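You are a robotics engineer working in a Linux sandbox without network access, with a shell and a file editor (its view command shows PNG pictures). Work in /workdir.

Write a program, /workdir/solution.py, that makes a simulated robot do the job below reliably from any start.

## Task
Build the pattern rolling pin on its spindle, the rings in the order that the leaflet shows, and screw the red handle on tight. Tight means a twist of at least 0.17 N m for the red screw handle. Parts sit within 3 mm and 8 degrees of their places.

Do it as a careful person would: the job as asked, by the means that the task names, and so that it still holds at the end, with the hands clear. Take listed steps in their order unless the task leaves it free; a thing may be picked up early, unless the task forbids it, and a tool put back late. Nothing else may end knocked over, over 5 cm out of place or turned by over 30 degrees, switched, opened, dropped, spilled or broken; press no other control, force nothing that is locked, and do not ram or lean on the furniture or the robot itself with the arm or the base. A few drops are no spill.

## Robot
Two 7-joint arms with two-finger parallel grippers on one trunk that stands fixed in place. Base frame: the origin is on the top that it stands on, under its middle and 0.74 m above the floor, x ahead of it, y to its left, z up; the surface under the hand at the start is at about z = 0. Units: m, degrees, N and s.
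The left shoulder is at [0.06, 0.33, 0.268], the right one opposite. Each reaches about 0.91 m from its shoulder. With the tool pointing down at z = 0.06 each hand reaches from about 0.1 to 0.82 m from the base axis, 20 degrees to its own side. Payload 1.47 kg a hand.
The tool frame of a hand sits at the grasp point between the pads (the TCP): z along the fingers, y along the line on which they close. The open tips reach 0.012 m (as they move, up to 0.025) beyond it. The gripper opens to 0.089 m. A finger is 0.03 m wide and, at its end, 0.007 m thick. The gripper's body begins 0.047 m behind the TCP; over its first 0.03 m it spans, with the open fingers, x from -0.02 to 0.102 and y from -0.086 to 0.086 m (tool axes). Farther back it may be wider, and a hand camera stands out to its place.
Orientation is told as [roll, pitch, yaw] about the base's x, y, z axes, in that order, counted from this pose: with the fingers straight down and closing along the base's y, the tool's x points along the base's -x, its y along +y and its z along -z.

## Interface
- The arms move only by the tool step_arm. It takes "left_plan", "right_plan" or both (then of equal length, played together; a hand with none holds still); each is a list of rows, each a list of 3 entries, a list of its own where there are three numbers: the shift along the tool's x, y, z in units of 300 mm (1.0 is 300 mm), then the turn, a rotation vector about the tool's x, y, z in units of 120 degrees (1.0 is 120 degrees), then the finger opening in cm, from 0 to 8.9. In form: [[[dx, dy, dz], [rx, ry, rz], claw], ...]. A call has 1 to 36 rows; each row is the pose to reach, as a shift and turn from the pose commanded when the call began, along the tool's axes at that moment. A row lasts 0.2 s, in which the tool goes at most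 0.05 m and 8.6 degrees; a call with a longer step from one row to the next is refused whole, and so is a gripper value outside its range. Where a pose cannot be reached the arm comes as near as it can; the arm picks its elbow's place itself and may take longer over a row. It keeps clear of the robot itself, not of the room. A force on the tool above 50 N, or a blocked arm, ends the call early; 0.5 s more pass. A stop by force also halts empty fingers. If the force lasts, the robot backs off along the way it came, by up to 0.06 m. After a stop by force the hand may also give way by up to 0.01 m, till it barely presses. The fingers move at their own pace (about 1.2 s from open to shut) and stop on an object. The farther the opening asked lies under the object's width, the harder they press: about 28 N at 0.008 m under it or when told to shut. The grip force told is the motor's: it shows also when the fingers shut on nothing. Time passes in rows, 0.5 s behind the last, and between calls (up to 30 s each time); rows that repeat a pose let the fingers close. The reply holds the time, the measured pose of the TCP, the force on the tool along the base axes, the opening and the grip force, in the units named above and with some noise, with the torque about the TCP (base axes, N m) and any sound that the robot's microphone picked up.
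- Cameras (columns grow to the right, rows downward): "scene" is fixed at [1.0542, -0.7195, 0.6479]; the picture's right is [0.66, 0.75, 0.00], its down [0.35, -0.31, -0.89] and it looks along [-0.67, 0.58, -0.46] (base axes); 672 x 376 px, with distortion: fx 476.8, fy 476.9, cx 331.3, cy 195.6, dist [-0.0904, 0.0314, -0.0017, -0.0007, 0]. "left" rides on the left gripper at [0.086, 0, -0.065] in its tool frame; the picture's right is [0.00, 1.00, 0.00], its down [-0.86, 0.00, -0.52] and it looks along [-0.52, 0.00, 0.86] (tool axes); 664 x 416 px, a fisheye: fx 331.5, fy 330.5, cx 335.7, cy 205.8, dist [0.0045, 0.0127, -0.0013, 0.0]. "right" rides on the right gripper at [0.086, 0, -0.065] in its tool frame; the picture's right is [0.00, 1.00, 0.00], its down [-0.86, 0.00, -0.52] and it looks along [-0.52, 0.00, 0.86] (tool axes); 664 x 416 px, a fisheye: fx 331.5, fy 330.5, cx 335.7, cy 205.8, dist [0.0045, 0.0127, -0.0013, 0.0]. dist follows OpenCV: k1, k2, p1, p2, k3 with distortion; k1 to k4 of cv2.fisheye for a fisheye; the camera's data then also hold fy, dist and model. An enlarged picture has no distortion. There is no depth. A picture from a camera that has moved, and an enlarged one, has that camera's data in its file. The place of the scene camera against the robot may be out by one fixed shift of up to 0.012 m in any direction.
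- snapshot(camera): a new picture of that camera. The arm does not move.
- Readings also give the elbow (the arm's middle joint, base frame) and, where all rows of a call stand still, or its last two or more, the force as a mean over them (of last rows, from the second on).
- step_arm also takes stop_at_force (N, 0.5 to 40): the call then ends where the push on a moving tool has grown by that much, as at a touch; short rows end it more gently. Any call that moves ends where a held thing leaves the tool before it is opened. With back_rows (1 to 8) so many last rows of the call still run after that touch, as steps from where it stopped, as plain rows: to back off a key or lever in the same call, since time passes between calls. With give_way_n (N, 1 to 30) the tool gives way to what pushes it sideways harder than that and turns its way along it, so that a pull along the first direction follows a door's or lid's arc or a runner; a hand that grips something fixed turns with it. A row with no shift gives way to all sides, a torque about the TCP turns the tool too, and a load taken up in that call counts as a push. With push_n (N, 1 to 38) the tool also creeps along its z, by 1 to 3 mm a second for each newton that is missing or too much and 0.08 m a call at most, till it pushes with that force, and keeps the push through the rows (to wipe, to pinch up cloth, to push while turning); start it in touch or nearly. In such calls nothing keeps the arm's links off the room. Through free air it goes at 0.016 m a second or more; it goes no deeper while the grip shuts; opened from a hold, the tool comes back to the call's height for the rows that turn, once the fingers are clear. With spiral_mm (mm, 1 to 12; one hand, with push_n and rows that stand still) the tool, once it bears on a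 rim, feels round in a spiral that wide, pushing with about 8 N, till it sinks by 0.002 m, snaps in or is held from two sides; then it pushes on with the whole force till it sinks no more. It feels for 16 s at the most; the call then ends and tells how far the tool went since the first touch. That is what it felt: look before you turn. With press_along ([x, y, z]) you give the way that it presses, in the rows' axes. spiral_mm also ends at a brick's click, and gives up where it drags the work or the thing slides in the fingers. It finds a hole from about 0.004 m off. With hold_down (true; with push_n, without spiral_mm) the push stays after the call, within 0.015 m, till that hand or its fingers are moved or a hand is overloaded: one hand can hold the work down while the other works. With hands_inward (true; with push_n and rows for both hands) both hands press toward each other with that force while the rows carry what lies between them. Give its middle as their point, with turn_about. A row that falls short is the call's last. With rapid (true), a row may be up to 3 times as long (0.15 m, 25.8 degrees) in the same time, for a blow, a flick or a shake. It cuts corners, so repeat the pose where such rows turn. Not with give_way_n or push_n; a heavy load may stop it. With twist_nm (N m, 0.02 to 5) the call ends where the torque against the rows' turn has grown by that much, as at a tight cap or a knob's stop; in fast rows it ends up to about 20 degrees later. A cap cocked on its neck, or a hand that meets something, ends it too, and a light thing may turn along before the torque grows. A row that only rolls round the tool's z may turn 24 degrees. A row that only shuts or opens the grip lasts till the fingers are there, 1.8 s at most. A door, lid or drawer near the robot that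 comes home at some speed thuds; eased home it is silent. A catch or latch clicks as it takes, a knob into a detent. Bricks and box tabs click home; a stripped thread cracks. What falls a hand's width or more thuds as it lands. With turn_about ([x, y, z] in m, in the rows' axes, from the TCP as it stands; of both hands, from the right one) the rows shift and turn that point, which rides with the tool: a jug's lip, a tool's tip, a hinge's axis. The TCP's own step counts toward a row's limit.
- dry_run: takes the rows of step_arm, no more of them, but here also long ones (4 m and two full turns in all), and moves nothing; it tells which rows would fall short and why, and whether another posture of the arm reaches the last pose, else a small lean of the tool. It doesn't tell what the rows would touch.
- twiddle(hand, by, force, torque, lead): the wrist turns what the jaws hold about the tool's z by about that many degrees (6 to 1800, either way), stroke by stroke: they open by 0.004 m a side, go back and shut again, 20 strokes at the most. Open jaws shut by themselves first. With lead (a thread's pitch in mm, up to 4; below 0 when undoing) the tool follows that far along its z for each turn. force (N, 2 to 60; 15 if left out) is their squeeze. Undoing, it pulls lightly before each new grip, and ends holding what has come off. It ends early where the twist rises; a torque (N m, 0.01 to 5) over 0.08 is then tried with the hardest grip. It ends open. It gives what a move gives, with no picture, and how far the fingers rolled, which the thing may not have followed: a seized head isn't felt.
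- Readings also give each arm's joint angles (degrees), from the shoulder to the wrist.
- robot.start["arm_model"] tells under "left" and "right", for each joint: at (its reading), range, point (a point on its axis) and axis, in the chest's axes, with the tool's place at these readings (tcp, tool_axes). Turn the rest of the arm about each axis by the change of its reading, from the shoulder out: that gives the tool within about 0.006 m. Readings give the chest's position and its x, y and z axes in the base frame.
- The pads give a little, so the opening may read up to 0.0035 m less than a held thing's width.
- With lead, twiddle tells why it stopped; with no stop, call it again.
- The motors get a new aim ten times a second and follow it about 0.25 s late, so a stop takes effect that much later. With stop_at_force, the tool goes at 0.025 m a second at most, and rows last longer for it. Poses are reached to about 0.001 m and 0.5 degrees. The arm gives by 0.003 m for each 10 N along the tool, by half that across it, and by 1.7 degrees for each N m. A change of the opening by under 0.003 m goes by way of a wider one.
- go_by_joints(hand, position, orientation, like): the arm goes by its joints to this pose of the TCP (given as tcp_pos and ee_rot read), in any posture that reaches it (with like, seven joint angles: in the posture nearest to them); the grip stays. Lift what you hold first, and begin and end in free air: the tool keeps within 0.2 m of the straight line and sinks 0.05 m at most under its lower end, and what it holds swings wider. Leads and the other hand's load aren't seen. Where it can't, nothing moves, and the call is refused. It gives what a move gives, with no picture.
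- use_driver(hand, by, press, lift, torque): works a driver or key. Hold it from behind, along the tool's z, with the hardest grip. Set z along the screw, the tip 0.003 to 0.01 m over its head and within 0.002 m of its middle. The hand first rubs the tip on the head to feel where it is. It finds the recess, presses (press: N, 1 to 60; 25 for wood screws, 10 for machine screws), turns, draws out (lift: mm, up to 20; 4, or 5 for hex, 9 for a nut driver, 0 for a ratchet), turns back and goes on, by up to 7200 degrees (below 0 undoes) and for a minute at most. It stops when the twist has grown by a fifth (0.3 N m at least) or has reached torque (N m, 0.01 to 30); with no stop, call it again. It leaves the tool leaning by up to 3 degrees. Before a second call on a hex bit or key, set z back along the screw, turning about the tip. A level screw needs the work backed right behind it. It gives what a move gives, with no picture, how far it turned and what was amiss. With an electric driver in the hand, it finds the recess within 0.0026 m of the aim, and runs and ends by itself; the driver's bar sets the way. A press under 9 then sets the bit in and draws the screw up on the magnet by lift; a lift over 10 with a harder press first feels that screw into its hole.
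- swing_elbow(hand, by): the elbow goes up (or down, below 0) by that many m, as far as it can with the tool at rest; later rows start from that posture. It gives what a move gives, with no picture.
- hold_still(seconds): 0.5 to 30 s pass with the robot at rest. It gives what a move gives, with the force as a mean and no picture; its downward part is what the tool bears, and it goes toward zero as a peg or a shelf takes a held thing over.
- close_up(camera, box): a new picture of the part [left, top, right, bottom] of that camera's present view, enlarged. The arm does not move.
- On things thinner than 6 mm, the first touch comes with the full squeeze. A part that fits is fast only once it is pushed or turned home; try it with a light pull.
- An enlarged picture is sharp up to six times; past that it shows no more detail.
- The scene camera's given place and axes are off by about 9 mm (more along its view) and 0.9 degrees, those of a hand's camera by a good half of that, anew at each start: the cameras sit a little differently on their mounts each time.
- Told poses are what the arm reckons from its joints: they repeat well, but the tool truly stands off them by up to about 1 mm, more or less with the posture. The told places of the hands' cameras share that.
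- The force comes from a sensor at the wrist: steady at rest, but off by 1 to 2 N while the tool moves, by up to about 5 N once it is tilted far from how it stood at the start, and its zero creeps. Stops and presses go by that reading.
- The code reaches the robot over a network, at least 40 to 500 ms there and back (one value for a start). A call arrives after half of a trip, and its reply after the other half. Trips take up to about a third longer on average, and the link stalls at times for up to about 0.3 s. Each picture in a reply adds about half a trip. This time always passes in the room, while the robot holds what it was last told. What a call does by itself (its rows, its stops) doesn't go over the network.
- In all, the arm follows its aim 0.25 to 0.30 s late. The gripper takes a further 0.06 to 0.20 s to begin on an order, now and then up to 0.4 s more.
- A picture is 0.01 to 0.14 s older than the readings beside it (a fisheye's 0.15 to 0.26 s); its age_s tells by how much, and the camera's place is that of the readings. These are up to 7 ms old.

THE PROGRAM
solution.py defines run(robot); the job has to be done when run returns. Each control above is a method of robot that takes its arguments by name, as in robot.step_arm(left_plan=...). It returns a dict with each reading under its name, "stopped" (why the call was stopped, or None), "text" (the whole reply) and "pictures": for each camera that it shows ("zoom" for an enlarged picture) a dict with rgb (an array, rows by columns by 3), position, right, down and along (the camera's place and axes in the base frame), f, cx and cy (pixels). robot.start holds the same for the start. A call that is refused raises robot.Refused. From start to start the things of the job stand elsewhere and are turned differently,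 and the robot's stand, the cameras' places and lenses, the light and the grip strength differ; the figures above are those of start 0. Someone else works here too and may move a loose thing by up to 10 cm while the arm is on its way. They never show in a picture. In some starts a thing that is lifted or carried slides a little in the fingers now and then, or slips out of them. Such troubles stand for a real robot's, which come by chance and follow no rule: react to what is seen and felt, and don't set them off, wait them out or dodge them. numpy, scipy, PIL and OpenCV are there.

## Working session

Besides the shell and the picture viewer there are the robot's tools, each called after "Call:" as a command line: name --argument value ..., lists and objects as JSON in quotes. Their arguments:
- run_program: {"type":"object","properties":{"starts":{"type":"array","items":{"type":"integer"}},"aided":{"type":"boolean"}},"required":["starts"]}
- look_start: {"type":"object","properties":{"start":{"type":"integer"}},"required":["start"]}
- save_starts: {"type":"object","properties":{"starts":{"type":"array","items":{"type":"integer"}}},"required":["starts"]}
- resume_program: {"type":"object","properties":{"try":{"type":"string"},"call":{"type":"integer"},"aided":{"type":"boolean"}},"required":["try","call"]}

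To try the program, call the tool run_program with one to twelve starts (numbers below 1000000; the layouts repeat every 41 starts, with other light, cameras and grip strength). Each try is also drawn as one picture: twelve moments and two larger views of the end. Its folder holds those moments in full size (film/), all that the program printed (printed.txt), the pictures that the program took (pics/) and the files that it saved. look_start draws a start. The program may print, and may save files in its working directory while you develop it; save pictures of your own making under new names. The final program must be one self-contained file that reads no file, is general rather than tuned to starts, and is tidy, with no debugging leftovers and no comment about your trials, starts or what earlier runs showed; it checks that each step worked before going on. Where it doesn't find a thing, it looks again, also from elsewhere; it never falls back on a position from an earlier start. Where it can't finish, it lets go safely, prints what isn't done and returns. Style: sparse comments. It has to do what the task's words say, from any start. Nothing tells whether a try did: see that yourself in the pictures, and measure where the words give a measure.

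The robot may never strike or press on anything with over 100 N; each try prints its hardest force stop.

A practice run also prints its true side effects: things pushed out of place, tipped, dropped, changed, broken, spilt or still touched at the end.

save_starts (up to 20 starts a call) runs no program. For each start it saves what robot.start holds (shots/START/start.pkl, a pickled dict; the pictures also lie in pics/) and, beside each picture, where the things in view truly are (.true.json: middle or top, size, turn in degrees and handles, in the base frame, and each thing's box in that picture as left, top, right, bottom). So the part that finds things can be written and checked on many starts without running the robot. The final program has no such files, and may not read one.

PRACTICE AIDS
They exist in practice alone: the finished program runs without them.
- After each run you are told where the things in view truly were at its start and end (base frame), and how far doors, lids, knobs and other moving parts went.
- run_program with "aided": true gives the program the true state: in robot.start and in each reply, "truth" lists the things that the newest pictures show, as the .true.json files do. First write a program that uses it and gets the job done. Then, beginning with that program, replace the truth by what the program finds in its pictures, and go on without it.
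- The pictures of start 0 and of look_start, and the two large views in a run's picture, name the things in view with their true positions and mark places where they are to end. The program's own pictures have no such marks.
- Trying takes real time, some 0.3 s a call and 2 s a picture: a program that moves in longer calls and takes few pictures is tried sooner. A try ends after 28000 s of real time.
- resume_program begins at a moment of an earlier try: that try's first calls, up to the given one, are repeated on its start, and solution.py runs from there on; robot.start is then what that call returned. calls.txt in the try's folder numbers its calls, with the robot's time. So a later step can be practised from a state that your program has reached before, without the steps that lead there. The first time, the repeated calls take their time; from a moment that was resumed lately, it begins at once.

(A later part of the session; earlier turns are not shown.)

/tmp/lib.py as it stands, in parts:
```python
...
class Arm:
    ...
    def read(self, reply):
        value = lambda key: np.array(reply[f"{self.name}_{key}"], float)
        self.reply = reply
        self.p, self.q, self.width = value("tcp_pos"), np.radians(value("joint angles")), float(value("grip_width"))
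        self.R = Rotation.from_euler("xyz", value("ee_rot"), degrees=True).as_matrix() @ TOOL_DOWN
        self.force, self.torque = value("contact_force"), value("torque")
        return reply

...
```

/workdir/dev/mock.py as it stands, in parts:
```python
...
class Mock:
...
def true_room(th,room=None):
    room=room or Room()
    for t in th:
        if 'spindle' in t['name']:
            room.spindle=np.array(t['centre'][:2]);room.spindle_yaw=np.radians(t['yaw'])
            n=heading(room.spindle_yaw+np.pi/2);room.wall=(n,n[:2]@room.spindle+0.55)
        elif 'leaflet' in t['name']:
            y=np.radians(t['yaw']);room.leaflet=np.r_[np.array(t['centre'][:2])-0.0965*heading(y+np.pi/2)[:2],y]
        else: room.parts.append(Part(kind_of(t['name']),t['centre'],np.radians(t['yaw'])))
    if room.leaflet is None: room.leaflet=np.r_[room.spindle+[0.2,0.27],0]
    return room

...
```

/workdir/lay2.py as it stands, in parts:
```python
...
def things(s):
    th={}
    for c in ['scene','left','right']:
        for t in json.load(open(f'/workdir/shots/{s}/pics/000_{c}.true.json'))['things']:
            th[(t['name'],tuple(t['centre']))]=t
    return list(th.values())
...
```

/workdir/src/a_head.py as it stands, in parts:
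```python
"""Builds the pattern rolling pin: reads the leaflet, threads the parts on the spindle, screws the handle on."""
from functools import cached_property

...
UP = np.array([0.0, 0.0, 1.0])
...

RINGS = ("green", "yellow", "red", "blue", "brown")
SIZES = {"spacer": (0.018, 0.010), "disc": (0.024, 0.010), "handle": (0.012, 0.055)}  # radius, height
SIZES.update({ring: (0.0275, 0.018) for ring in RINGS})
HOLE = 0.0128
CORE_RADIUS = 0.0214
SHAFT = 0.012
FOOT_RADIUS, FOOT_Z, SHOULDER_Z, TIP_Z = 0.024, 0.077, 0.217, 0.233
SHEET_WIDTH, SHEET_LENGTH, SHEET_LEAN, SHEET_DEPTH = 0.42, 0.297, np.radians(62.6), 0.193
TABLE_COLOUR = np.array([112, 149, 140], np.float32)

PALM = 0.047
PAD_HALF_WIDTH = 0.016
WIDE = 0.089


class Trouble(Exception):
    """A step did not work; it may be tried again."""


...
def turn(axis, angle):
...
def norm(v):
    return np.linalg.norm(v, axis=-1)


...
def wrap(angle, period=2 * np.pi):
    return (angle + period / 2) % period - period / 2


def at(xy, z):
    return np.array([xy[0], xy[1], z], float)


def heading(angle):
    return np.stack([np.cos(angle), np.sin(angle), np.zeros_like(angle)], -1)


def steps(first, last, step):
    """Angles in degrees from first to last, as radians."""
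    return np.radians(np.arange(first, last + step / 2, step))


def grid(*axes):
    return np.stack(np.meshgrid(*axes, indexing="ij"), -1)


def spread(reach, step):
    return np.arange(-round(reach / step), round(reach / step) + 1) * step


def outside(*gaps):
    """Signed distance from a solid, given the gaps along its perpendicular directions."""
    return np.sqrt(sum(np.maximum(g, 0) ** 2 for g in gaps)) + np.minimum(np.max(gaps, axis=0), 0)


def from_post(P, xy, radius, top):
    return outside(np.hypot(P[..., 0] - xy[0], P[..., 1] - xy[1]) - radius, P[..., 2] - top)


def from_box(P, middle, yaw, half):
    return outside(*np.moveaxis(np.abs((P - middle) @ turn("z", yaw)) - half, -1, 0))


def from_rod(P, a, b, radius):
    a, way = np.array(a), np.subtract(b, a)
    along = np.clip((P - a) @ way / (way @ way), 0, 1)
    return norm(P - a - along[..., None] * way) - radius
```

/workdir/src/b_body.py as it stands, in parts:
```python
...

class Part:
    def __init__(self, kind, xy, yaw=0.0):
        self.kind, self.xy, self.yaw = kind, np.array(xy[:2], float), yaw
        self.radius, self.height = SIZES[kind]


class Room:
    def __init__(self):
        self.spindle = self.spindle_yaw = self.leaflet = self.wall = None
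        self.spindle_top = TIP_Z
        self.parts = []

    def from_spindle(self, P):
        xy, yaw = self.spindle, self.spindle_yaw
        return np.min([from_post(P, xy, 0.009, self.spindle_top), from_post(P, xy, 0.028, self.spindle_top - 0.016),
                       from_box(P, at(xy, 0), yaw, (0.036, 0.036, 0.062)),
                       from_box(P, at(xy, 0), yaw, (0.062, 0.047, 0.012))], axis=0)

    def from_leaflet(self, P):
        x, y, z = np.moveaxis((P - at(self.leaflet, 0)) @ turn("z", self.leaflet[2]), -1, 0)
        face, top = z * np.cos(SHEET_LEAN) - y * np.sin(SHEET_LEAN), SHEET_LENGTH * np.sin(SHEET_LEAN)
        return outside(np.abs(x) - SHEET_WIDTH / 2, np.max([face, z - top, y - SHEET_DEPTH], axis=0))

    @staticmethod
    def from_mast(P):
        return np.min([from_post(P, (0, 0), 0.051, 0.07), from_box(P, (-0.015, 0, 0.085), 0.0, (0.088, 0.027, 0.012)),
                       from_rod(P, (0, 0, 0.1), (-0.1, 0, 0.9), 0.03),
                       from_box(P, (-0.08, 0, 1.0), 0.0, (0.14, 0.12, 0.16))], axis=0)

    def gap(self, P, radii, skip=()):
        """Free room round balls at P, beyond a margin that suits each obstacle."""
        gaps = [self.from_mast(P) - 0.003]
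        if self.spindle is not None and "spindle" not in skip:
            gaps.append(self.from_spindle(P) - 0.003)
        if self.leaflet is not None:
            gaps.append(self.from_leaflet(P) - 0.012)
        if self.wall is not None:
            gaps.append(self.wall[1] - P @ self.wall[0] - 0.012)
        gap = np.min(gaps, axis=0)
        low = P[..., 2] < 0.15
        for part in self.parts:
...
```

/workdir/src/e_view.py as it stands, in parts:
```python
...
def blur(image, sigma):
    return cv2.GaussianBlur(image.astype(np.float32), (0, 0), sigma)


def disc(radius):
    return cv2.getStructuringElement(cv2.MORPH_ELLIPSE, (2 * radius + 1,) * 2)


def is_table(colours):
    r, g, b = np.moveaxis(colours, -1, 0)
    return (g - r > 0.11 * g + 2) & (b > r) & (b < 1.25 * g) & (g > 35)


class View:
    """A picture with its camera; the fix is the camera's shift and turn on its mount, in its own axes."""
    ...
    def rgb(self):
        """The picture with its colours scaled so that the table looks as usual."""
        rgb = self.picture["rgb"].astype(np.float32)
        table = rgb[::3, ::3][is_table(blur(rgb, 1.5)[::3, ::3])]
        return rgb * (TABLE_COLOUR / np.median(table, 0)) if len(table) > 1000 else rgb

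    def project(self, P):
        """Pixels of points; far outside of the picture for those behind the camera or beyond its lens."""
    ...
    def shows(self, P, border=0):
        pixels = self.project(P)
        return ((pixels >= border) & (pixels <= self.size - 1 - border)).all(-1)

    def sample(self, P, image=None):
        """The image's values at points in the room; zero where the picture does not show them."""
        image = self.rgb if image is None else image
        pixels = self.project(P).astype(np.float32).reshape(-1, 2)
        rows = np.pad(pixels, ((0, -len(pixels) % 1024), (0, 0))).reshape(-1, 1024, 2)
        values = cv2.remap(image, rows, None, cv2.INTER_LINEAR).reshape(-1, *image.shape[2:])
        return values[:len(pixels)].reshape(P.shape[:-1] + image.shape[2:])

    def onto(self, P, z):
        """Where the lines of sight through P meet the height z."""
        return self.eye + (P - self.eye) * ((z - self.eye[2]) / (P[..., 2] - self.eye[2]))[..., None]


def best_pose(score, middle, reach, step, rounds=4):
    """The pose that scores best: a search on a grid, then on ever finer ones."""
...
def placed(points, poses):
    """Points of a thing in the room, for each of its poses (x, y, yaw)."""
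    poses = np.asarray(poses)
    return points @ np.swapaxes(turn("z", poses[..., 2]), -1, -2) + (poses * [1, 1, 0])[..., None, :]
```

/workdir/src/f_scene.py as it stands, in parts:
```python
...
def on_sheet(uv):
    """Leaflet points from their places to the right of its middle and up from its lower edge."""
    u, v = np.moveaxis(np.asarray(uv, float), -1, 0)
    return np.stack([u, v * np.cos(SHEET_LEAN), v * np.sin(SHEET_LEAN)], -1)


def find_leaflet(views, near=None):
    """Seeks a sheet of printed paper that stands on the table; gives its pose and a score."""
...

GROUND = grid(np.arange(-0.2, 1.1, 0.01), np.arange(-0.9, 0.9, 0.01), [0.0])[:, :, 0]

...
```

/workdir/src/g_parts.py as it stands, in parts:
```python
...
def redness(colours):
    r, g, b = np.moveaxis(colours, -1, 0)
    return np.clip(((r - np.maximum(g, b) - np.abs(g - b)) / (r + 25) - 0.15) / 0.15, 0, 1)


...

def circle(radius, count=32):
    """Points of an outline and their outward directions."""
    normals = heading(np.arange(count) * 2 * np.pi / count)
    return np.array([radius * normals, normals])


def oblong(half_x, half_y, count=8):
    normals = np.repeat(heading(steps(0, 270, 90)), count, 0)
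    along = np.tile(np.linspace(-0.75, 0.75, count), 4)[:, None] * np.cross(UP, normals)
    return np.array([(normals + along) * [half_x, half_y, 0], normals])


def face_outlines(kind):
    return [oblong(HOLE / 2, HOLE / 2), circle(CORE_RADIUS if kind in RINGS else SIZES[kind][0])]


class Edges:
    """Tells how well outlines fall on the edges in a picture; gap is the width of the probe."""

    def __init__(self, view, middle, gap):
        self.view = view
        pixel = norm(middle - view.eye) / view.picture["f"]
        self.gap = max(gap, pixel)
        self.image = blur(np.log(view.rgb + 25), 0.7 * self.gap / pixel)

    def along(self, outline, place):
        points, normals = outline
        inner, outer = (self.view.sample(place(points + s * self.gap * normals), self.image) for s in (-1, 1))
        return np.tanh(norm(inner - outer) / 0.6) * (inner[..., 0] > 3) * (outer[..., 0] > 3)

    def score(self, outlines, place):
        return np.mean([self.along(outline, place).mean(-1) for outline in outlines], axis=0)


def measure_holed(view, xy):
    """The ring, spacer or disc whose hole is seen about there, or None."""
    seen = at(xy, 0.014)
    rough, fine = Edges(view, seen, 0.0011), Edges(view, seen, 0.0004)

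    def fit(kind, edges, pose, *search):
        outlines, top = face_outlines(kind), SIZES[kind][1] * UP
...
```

View /workdir/pics/m.png

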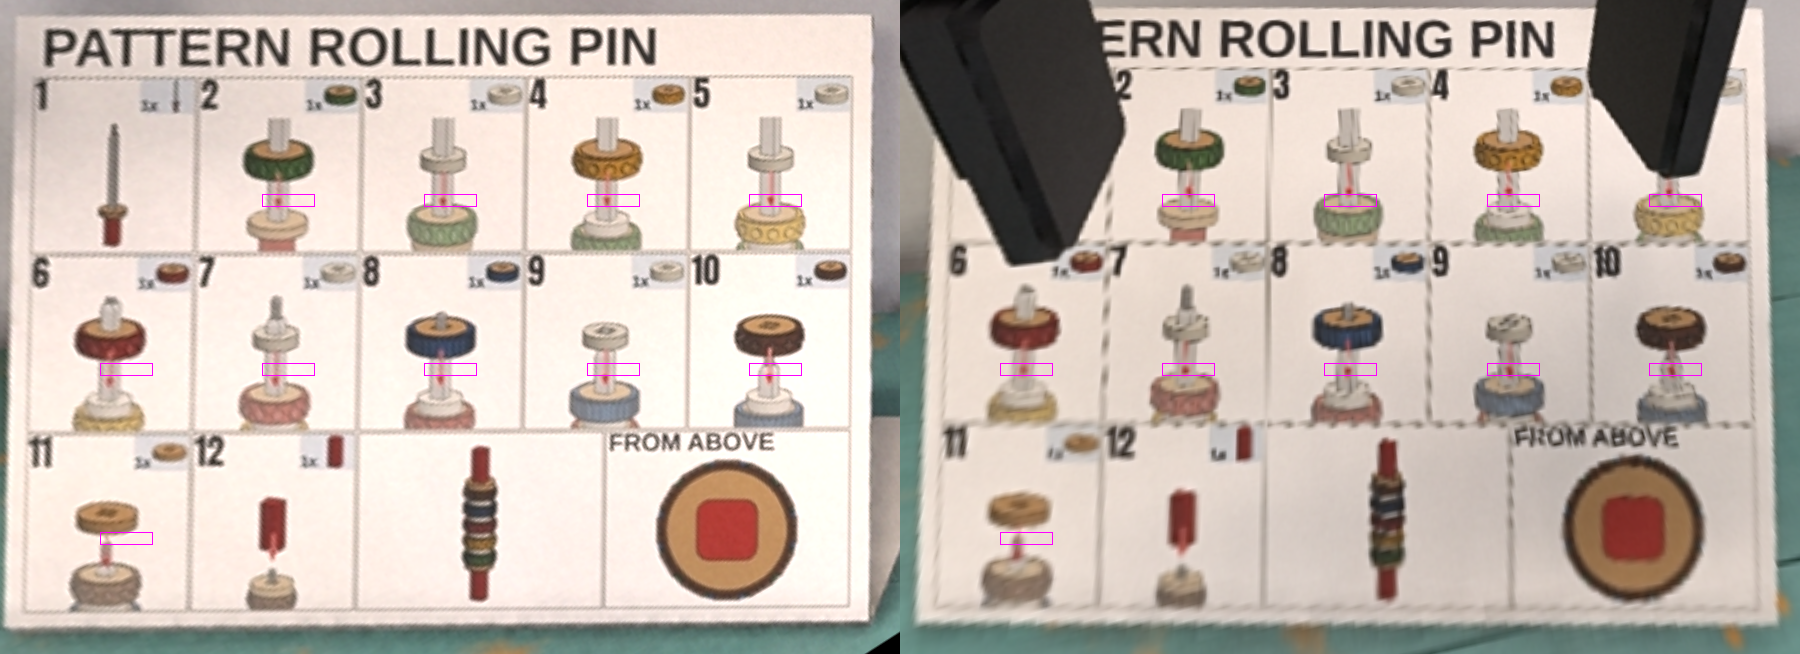

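```bash
cd /workdir && python3 - <<'EOF'
s=open('src/a_head.py').read()
i=s.index('RINGS = (');j=s.index('class Trouble')
s=s[:i]+'''RINGS = ("green", "yellow", "red", "blue", "brown")
KIT = Counter(RINGS + ("spacer",) * 4 + ("disc", "handle"))
SIZES = {"spacer": (0.018, 0.010), "disc": (0.024, 0.010), "handle": (0.012, 0.055)}  # radius, height
SIZES.update({ring: (0.0275, 0.018) for ring in RINGS})
HOLE, CORE_RADIUS = 0.0128, 0.0214
PLATE, BLOCK = (0.06, 0.045, 0.0115), (0.0327, 0.0327, 0.053)  # half length, half width, top
FOOT_Z, SHOULDER_Z, TIP_Z = 0.0765, 0.2165, 0.233
THREAD_PITCH, TIGHT = 0.00125, 0.3
SHEET_WIDTH, SHEET_LENGTH, SHEET_LEAN, SHEET_DEPTH = 0.42, 0.297, np.radians(62.6), 0.193
TABLE_COLOUR = np.array([112, 149, 140], np.float32)

PALM, PAD_HALF_WIDTH, WIDE = 0.047, 0.016, 0.089


'''+s[j:]
s=s.replace("from functools import cached_property","from collections import Counter\nfrom functools import cached_property")
s=s.replace('''def from_box(P, middle, yaw, half):
    return outside(*np.moveaxis(np.abs((P - middle) @ turn("z", yaw)) - half, -1, 0))''','''def from_box(P, middle, axes, half):
    return outside(*np.moveaxis(np.abs((P - middle) @ axes) - half, -1, 0))''')
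open('src/a_head.py','w').write(s)

s=open('src/b_body.py').read()
s=s[:s.index('class Part:')]+'''class Part:
    """A loose part; its z axis points away from the face that goes down on the spindle."""

    def __init__(self, kind, xy, yaw=0.0, pitch=0.0, floor=0.0):
        self.kind, self.xy, self.yaw, self.pitch, self.floor = kind, np.array(xy[:2], float), yaw, pitch, floor
        self.radius, self.height = SIZES[kind]

    @property
    def lying(self):
        return abs(np.sin(self.pitch)) > 0.5

    @property
    def middle(self):
        return at(self.xy, self.floor + (self.radius if self.lying else self.height / 2))

    @property
    def axes(self):
        return turn("z", self.yaw) @ turn("y", self.pitch)

    def distance(self, P):
        if self.kind == "handle":
            return from_box(P, self.middle, self.axes, (self.radius, self.radius, self.height / 2))
        return from_post(P, self.xy, self.radius, self.floor + self.height)


class Spindle:
    def __init__(self, xy, yaw):
        self.xy, self.yaw, self.level = np.array(xy[:2], float), yaw, FOOT_Z

    def distance(self, P):
        foot, axes = at(self.xy, 0), turn("z", self.yaw)
        handle = self.level > TIP_Z
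        return np.min([from_post(P, self.xy, 0.017 if handle else 0.009, max(TIP_Z, self.level)),
                       from_post(P, self.xy, 0.028, min(self.level, SHOULDER_Z)),
                       from_box(P, foot, axes, BLOCK), from_box(P, foot, axes, PLATE)], axis=0)


class Room:
    def __init__(self):
        self.spindle = self.leaflet = self.wall = None
        self.parts = []

    def from_leaflet(self, P):
        x, y, z = np.moveaxis((P - at(self.leaflet, 0)) @ turn("z", self.leaflet[2]), -1, 0)
        face, top = z * np.cos(SHEET_LEAN) - y * np.sin(SHEET_LEAN), SHEET_LENGTH * np.sin(SHEET_LEAN)
        return outside(np.abs(x) - SHEET_WIDTH / 2, np.max([face, z - top, y - SHEET_DEPTH], axis=0))

    @staticmethod
    def from_mast(P):
        return np.min([from_post(P, (0, 0), 0.051, 0.07), from_box(P, (-0.015, 0, 0.085), np.eye(3), (0.088, 0.027, 0.012)),
                       from_rod(P, (0, 0, 0.1), (-0.1, 0, 0.9), 0.03),
                       from_box(P, (-0.08, 0, 1.0), np.eye(3), (0.14, 0.12, 0.16))], axis=0)

    def gap(self, P, radii=0.0, skip=()):
        """Free room round balls at P, beyond a margin that suits each obstacle."""
        gaps = [self.from_mast(P) - 0.003]
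        if self.spindle and self.spindle not in skip:
            gaps.append(self.spindle.distance(P) - 0.003)
        if self.leaflet is not None:
            gaps += [self.from_leaflet(P) - 0.012, self.wall[1] - P @ self.wall[0] - 0.012]
        gap = np.min(gaps, axis=0)
        low = P[..., 2] < 0.15
        for part in self.parts:
            if part not in skip:
                gap[low] = np.minimum(gap[low], part.distance(P[low]) - 0.002)
        return gap - radii

    def hides(self, eye, P):
        """Whether the leaflet or the spindle stands between the eye and points near the table."""
        ray = P[..., None, :] + (eye - P)[..., None, :] * np.linspace(0.03, 0.9, 30)[:, None]
        hidden = (self.from_leaflet(ray) < -0.005).any(-1) if self.leaflet is not None else np.zeros(P.shape[:-1], bool)
        return hidden | (self.spindle.distance(ray) < 0).any(-1) if self.spindle else hidden

    def floor(self, xy):
        return PLATE[2] if self.spindle and self.spindle.distance(at(xy, 0)) < 0 else 0.0
'''
open('src/b_body.py','w').write(s)

s=open('src/e_view.py').read()
s+='''

def circle(radius, count=32):
    """Points of an outline and their outward directions."""
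    normals = heading(np.arange(count) * 2 * np.pi / count)
    return np.array([radius * normals, normals])


def oblong(half_x, half_y, share=0.75, count=8):
    normals = np.repeat(heading(steps(0, 270, 90)), count, 0)
    along = np.tile(np.linspace(-share, share, count), 4)[:, None] * np.cross(UP, normals)
    return np.array([(normals + along) * [half_x, half_y, 0], normals])


class Edges:
    """Tells how well the outlines of things fall on a picture's edges, as probed across a gap."""

    def __init__(self, view, about, gap):
        pixel = norm(about - view.eye) / view.picture["f"]
        self.view, self.gap = view, max(gap, pixel)
        self.image = blur(np.log(view.rgb + 25), 0.7 * self.gap / pixel)

    def prism(self, outline, height, middles, axes, silhouette=False):
        """The contrast along an outline on top of a prism, or along its foot where a side faces the camera."""
        points, normals = (v @ np.swapaxes(axes, -1, -2) for v in outline)
        points = points + middles[..., None, :]
        facing = silhouette & (((self.view.eye - points) * normals).sum(-1) > 0)
        points = points + axes[..., None, :, 2] * height * (0.5 - facing[..., None])
        inner, outer = (self.view.sample(points + s * self.gap * normals, self.image) for s in (-1, 1))
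        return (np.tanh(norm(inner - outer) / 0.6) * (inner[..., 0] > 3) * (outer[..., 0] > 3)).mean(-1)

    def hole(self, kind, *pose):
        radius, height = SIZES[kind]
        return self.prism(oblong(radius, radius, 0.55) if kind == "handle" else oblong(HOLE / 2, HOLE / 2), height, *pose)

    def rim(self, kind, *pose):
        radius, height = SIZES[kind]
        if kind in RINGS:
            return self.prism(circle(CORE_RADIUS), height, *pose)
        return self.prism(oblong(radius, radius, 0.55) if kind == "handle" else circle(radius), height, *pose, True)

    def part(self, kind, *pose):
        return (self.hole(kind, *pose) + self.rim(kind, *pose)) / 2


def upright(poses, z):
    """Middles and axes for poses (x, y, yaw) at a height."""
    return poses * [1, 1, 0] + z * UP, turn("z", poses[..., 2])


def shade(colour, light):
    """Two figures for the hue and one for the brightness against a light patch nearby."""
    r, g, b = np.moveaxis(np.log(colour + 1), -1, 0)
    return np.stack([r - g, b - g, g - np.log(light + 1)], -1)
'''
open('src/e_view.py','w').write(s)

s=open('src/f_scene.py').read()
s=s.replace('''GROUND = grid(''','''PRINTED = {"green": (-0.3, -0.6, -0.95), "yellow": (0.33, -1.0, -0.6), "red": (0.9, -0.05, -1.4), "blue": (-0.3, 0.35, -1.2),
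           "brown": (0.25, -0.15, -1.4), "disc": (0.25, -0.4, -0.55), "spacer": (0, -0.03, -0.18)}


def step_places():
    """Where the panels after the first draw the side of the part that they add."""
    panels = np.arange(1, KIT.total())
    return np.c_[0.0818 * (panels % 5 - 2), 0.229 - 0.088 * (panels // 5)]


def read_leaflet(view, leaflet):
    """The parts in the order of the leaflet's steps, or None if the picture leaves a doubt."""
    def colours(places, poses, image=None):
        values = view.sample(placed(on_sheet(places).reshape(-1, 3), poses), image)
        return values.reshape(*np.shape(poses)[:-1], *places.shape[:-1], -1)

    band = step_places()[:, None] + grid(spread(0.012, 0.002), spread(0.002, 0.002)).reshape(-1, 2)
    pose = find_leaflet([view], leaflet)[0]
    dark = blur(view.rgb[..., 2], 1.5)
    pose = best_pose(lambda poses: -colours(band, poses, dark).mean((1, 2, 3)), pose, (0.018, 0.018, 0.06), (0.003, 0.003, 0.015), 2)[0]
    paper = np.median(colours(step_places()[:, None] + grid([-0.029, 0.029], spread(0.008, 0.004)).reshape(-1, 2), pose), 1)
    if paper.min() < 100:
        return None
    shades = shade(np.median(colours(band, pose), 1) / paper * 255, 255)
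    kinds = list(PRINTED)
    misfit = norm((shades[:, None] - np.array(list(PRINTED.values()))) * [1, 1, 0.6])
    order = [kinds[i] for i in misfit.argmin(1)] + ["handle"]
    return order if Counter(order) == KIT and misfit.min(1).max() < 0.5 else None, shades


GROUND = grid(''')
s=s.replace("KIT.total()","sum(KIT.values())")
s+='''

def find_spindle(view):
    """Seeks a wooden plate with bare table all round it; gives its pose, or None."""
    r, g, b = np.moveaxis(blur(view.rgb, 1), -1, 0)
    wood = (r > 1.02 * g) & (g > 1.18 * b) & (r > 90)
    layer = blur(1.0 * wood - is_table(view.rgb), 1)
    inner = np.r_[oblong(0.052, 0.037, 1, 4)[0], circle(0.02, 6)[0]] + PLATE[2] * UP
    outer = oblong(0.07, 0.055, 1, 4)[0]

    def score(poses):
        return view.sample(placed(inner, poses), layer).mean(-1) - view.sample(placed(outer, poses), layer).mean(-1)

    cells = GROUND[ndimage.uniform_filter(view.sample(GROUND, wood.astype(np.float32)), 7) > 0.7]
    cells = cells[norm(cells - view.eye) < 1.8 * view.eye[2]]
    if not len(cells):
        return None
    poses = (cells[:, None] + steps(0, 165, 15)[:, None] * UP).reshape(-1, 3)
    pose, fit = best_pose(score, poses[score(poses).argmax()], (0.01, 0.01, 0.2), (0.003, 0.003, 0.05), 2)
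    return measure_spindle(view, pose) if fit > 1.3 else None


def measure_spindle(view, pose):
    def scorer(edges):
        return lambda poses: (edges.prism(oblong(*PLATE[:2], 0.9, 16), PLATE[2], *upright(poses, PLATE[2] / 2), True)
                              + 0.3 * edges.prism(oblong(*BLOCK[:2]), 0, *upright(poses, BLOCK[2])))

    rough, fine = (Edges(view, at(pose, 0), gap) for gap in (0.003, 0.0007))
    pose = best_pose(scorer(rough), pose, (0.014, 0.014, 0.12), (0.002, 0.002, 0.04), 2)[0]
    pose, score = best_pose(scorer(fine), pose, (0.002, 0.002, 0.03), (0.0007, 0.0007, 0.01), 3)
    return pose if score > 0.35 else None
'''
open('src/f_scene.py','w').write(s)

s=open('src/g_parts.py').read()
s=s[:s.index('def circle(')]+'''RIMS = {"green": (-0.35, -0.75, -0.22), "yellow": (0.3, -1.3, 0.02), "red": (1.02, -0.25, -0.85), "blue": (-0.4, 0.38, -0.45),
        "brown": (0.47, -0.4, -0.76)}
BARE = [(-0.26, -0.07, -0.25), (0.22, -0.35, 0)]


def kind_by_colour(view, top):
    """Which holed part has its top there, by the colours on its far half; None if they suit none."""
    away = circle(1)[1]
    away = away[away @ (top - view.eye) > 0]
    face, core, rim = (np.median(view.sample(top + r * away), 0) for r in (0.0135, 0.0198, 0.025))
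    if shade(face, 1)[0] < -0.1 or face.min() < 30:
        return None
    if face[2] > 0.72 * face[0] and core[2] < 0.8 * face[2]:
        return "spacer"
    misfit = norm((shade(rim, face[1]) - np.array([*RIMS.values(), *BARE])) * [1, 1, 0.7])
    return [*RIMS, "disc", "disc"][misfit.argmin()] if misfit.min() < 0.65 and face[2] < 0.9 * face[0] else None


def measure_holed(view, seen, room, kind=None):
    """The ring, spacer or disc whose hole is seen about that point, or None."""
    rough, fine = Edges(view, seen, 0.0012), Edges(view, seen, 0.0004)
    floor = room.floor(view.onto(seen, PLATE[2] + 0.014))
    z = floor + 0.018
    pose, score = best_pose(lambda poses: rough.hole(RINGS[0], *upright(poses, z - 0.009)), view.onto(seen, z) * [1, 1, 0],
                            (0.004, 0.004, 0.7), (0.001, 0.001, 0.175), 2)
    kind = kind or kind_by_colour(view, at(pose, z))
    if kind is None or score < 0.4:
        return None
    height = SIZES[kind][1]
    pose[:2], z = view.onto(at(pose, z), floor + height)[:2], floor + height / 2
    pose = best_pose(lambda poses: rough.part(kind, *upright(poses, z)), pose, (0.002, 0.002, 0.1), (0.001, 0.001, 0.1), 2)[0]
    pose = best_pose(lambda poses: fine.part(kind, *upright(poses, z)), pose, (0.0008, 0.0008, 0.12), (0.0004, 0.0004, 0.03), 3)[0]
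    sure = rough.hole(kind, *upright(pose, z)) > 0.5 and rough.rim(kind, *upright(pose, z)) > 0.25
    return Part(kind, pose, pose[2], floor=floor) if sure else None


def measure_handle(view, seen, room, kind="handle"):
    """The handle, standing or lying, whose silhouette covers the red patch about that point, or None."""
    scale = 0.0008 / (norm(seen - view.eye) / view.picture["f"])
    corner = view.project(seen) - 80 * scale
    red = cv2.warpAffine(blur(redness(blur(view.rgb, 1)), max(0.4 * scale, 0.3)), np.c_[np.eye(2) * scale, corner], (160, 160),
                         flags=cv2.INTER_LINEAR | cv2.WARP_INVERSE_MAP)
    radius, height = SIZES[kind]
    rounded = circle(0.005, 16)[0] @ turn("z", 0.2)
    rounded[:, :2] += np.sign(rounded[:, :2]) * (radius - 0.005)
    body = np.r_[rounded + height / 2 * UP, rounded - height / 2 * UP]

    def masks(part, poses):
        for pixels in view.project(placed(body @ turn("y", part.pitch).T + part.middle[2] * UP, poses)):
            hull = cv2.convexHull(np.round(16 * (pixels - corner) / scale).astype(np.int32))
            yield cv2.fillConvexPoly(np.zeros((160, 160), np.uint8), hull, 1, shift=4)

    fits, worth = [], 2 * red - 1
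    for pitch, turns, bonus in ((0.0, 0.6, 1.03), (np.pi / 2, 1.5, 1.0)):
        part = Part(kind, seen, pitch=pitch, floor=room.floor(seen))
        pose, score = best_pose(lambda poses: np.array([cv2.mean(worth, m)[0] * cv2.countNonZero(m) for m in masks(part, poses)]),
                                view.onto(seen, part.middle[2]) * [1, 1, 0], (0.02, 0.02, turns), (0.004, 0.004, 0.3))
        part.xy, part.yaw = pose[:2], pose[2]
        fits.append((score * bonus, part, next(masks(part, pose[None]))))
    _, part, mask = max(fits, key=lambda fit: fit[0])
    around = cv2.dilate(mask, disc(6)) - cv2.dilate(mask, disc(2))
    whole = view.shows(part.middle + body @ part.axes.T, 2).all()
    return part if whole and cv2.mean(red, mask)[0] > 0.8 and cv2.mean(red, around)[0] < 0.3 else None
'''
open('src/g_parts.py','w').write(s)

s=open('dev/mock.py').read()
s=s.replace("room.spindle=np.array(t['centre'][:2]);room.spindle_yaw=np.radians(t['yaw'])","room.spindle=Spindle(t['centre'],np.radians(t['yaw']))")
s=s.replace("n=heading(room.spindle_yaw+np.pi/2);room.wall=(n,n[:2]@room.spindle+0.55)","n=heading(room.spindle.yaw+np.pi/2);room.wall=(n,n[:2]@room.spindle.xy+0.55)")
s=s.replace("    if room.leaflet is None: room.leaflet=np.r_[room.spindle+[0.2,0.27],0]\n","")
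open('dev/mock.py','w').write(s)
open('dev/lib.py','w').write('''import glob
exec(''.join(open(f).read() for f in sorted(glob.glob('/workdir/src/[a-z]_*.py')))); exec(open('/workdir/dev/mock.py').read())
''')
EOF
cat > /tmp/t4.py <<'EOF'
exec(open('dev/lib.py').read())
TRUE=['green','spacer','yellow','spacer','red','spacer','blue','spacer','brown','disc','handle']
SH=[];res=Counter();t0=time.time()
for s in range(40):
    T=true_room(things(s));st=Mock(s).start
    Vs=[View(st['pictures'][c]) for c in ('right','left','scene')]
    L,sc=find_leaflet(Vs);line=f'{s} '
    for V in Vs:
        r=read_leaflet(V,L)
        k='none' if r is None else 'doubt' if r[0] is None else 'ok' if r[0]==TRUE else 'WRONG'
        res[k]+=1;line+=k+' '
        if k=='ok' or (k=='doubt' and V is Vs[2]): SH.append(r[1])
    for V in Vs:
        p=find_spindle(V)
        line+='| '+('-' if p is None else str(((p[:2]-T.spindle.xy)*1000).round())+' %.1f'%np.degrees(wrap(p[2]-T.spindle.yaw,np.pi)))+('' if p is not None or not V.shows(at(T.spindle.xy,0),40) else ' MISS')
    print(line)
print(res,time.time()-t0)
SH=np.array(SH)
for i,k in enumerate(TRUE[:-1]): print(k,np.percentile(SH[:,i],[10,50,90],axis=0).round(2).tolist())
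EOF
python3 /tmp/t4.py
```

```text
0 none none doubt | [-8. -1.] -0.1| [6. 7.] 0.3| [-6.  4.] 47.3
1 none none doubt | [-2.  7.] -1.7| [ 6. -6.] 0.6| [ 18. -12.] -0.4
2 none none doubt | [ 3. -1.] -0.8| [ 2. -3.] -0.1| [ 22. -14.] -1.4
3 none none doubt | [2. 8.] 0.1| [2. 2.] -0.2| [-27. -19.] 0.1
4 none none doubt | [5. 0.] -0.8| [ -3. -16.] -0.1| [0. 8.] -1.8
5 none none doubt | [ 1. -4.] 0.6| [-4.  0.] -0.6| [-22.  20.] -1.6
6 none none doubt | [ 6. -7.] 0.0| [ 9. -7.] 1.0| [-17. -11.] -0.1
7 doubt none doubt | [-1.  1.] -0.4| [-6. -4.] 0.3| [1. 5.] 3.2
8 none none doubt | [ 4. -3.] 0.1| [-9.  6.] -1.0| [ -1. -13.] -2.6
9 none doubt doubt | [7. 1.] 0.3| [-2. -9.] 0.3| [  9. -13.] -1.0
10 doubt none none | -| -| - MISS
11 none none doubt | [ 5. -1.] -0.4| [ 5. -3.] 0.0| [-25. -17.] -1.4
12 none none doubt | [ 1. -2.] -0.3| [ 6. -5.] 0.1| [  1. -16.] 0.5
13 none none doubt | [ 1. -2.] 1.5| [-2. 10.] -0.2| [ 0. -1.] 0.9
14 doubt none doubt | [-8.  1.] -0.1| [-6. -2.] 0.0| [-4. 19.] 0.6
15 none none doubt | [8. 3.] 1.0| [ 6. -6.] 0.8| [ 7. 20.] -1.4
16 none none doubt | [-10.  -2.] 0.1| [ 0. -7.] -0.3| [7. 4.] -0.2
17 none none doubt | [ 6. -3.] -0.3| [-5. -4.] 0.3| [17. -0.] -0.4
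18 none none doubt | [1. 5.] -0.2| [ 7. -4.] -0.1| [21. -1.] 0.6
19 doubt none doubt | [ 8. -1.] -0.2| [ 4. -1.] 0.1| [-37.   3.] -1.1
20 doubt doubt doubt | -| -| [-13.  16.] 1.6
21 none none doubt | [5. 6.] 0.1| [-6. -8.] 0.1| [ 10. -19.] -1.8
22 doubt none doubt | [-4. -6.] 0.2| [1. 6.] -0.1| [ 4. -6.] -0.9
23 none doubt none | -| -| [25. 22.] -0.1
24 doubt none doubt | -| -| [-10.   2.] -1.1
25 doubt doubt doubt | -| -| [-1. 12.] 0.3
26 doubt none doubt | [-2.  2.] 0.4| [3. 3.] 0.3| [-11.  13.] -0.1
27 none none doubt | [7. 2.] -0.5| [ -2. -18.] -0.3| [ -6. -11.] 0.8
28 none doubt doubt | -| -| [ -8. -21.] 0.6
29 none none none | [-3.  0.] 0.0| [ 0. -5.] 0.6| [0. 3.] -0.3
30 doubt doubt none | -| -| [ 4. 27.] 0.1
31 none none doubt | [-2. -7.] 0.0| [-0. -2.] 0.2| [-16.   6.] -1.0
32 none none doubt | [4. 4.] 0.2| [4. 8.] -0.3| [  4. -14.] -0.6
33 none none doubt | [-8.  2.] 0.4| [ 4. -3.] 0.5| [ 13. -10.] -1.6
34 doubt none doubt | -| -| [7. 5.] -1.0
35 none none doubt | [-4. -3.] 0.4| [ 2. -2.] -0.4| [-31.   4.] 0.2
36 none none doubt | [ 2. -4.] 0.0| [8. 0.] 0.4| [ 11. -31.] -1.4
37 none none doubt | [-10.   0.] 0.5| [ -6. -16.] -1.0| [-15.  -0.] -0.4
38 none ok doubt | -| -| [ -2. -17.] -1.1
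39 none none doubt | [4. 1.] -0.2| [8. 8.] -0.2| [-34.  17.] 3.7
Counter({'none': 66, 'doubt': 53, 'ok': 1}) 27.1638023853302
green [[-0.18, -0.4, -1.15], [-0.12, -0.36, -1.08], [-0.03, -0.32, -1.03]]
spacer [[0.01, -0.06, -0.38], [0.02, -0.05, -0.34], [0.03, -0.04, -0.3]]
yellow [[0.23, -0.64, -0.91], [0.27, -0.6, -0.87], [0.28, -0.43, -0.83]]
spacer [[0.0, -0.06, -0.37], [0.01, -0.05, -0.34], [0.02, -0.02, -0.22]]
red [[0.47, -0.19, -1.47], [0.56, -0.13, -1.4], [0.61, -0.09, -1.29]]
spacer [[0.01, -0.06, -0.37], [0.01, -0.04, -0.35], [0.02, -0.03, -0.33]]
blue [[-0.12, 0.09, -1.34], [-0.07, 0.13, -1.28], [0.0, 0.16, -1.25]]
spacer [[0.01, -0.06, -0.37], [0.02, -0.05, -0.35], [0.03, -0.04, -0.34]]
brown [[0.21, -0.23, -1.42], [0.25, -0.15, -1.37], [0.29, -0.1, -1.04]]
disc [[0.16, -0.31, -0.7], [0.2, -0.28, -0.66], [0.21, -0.24, -0.63]]
```

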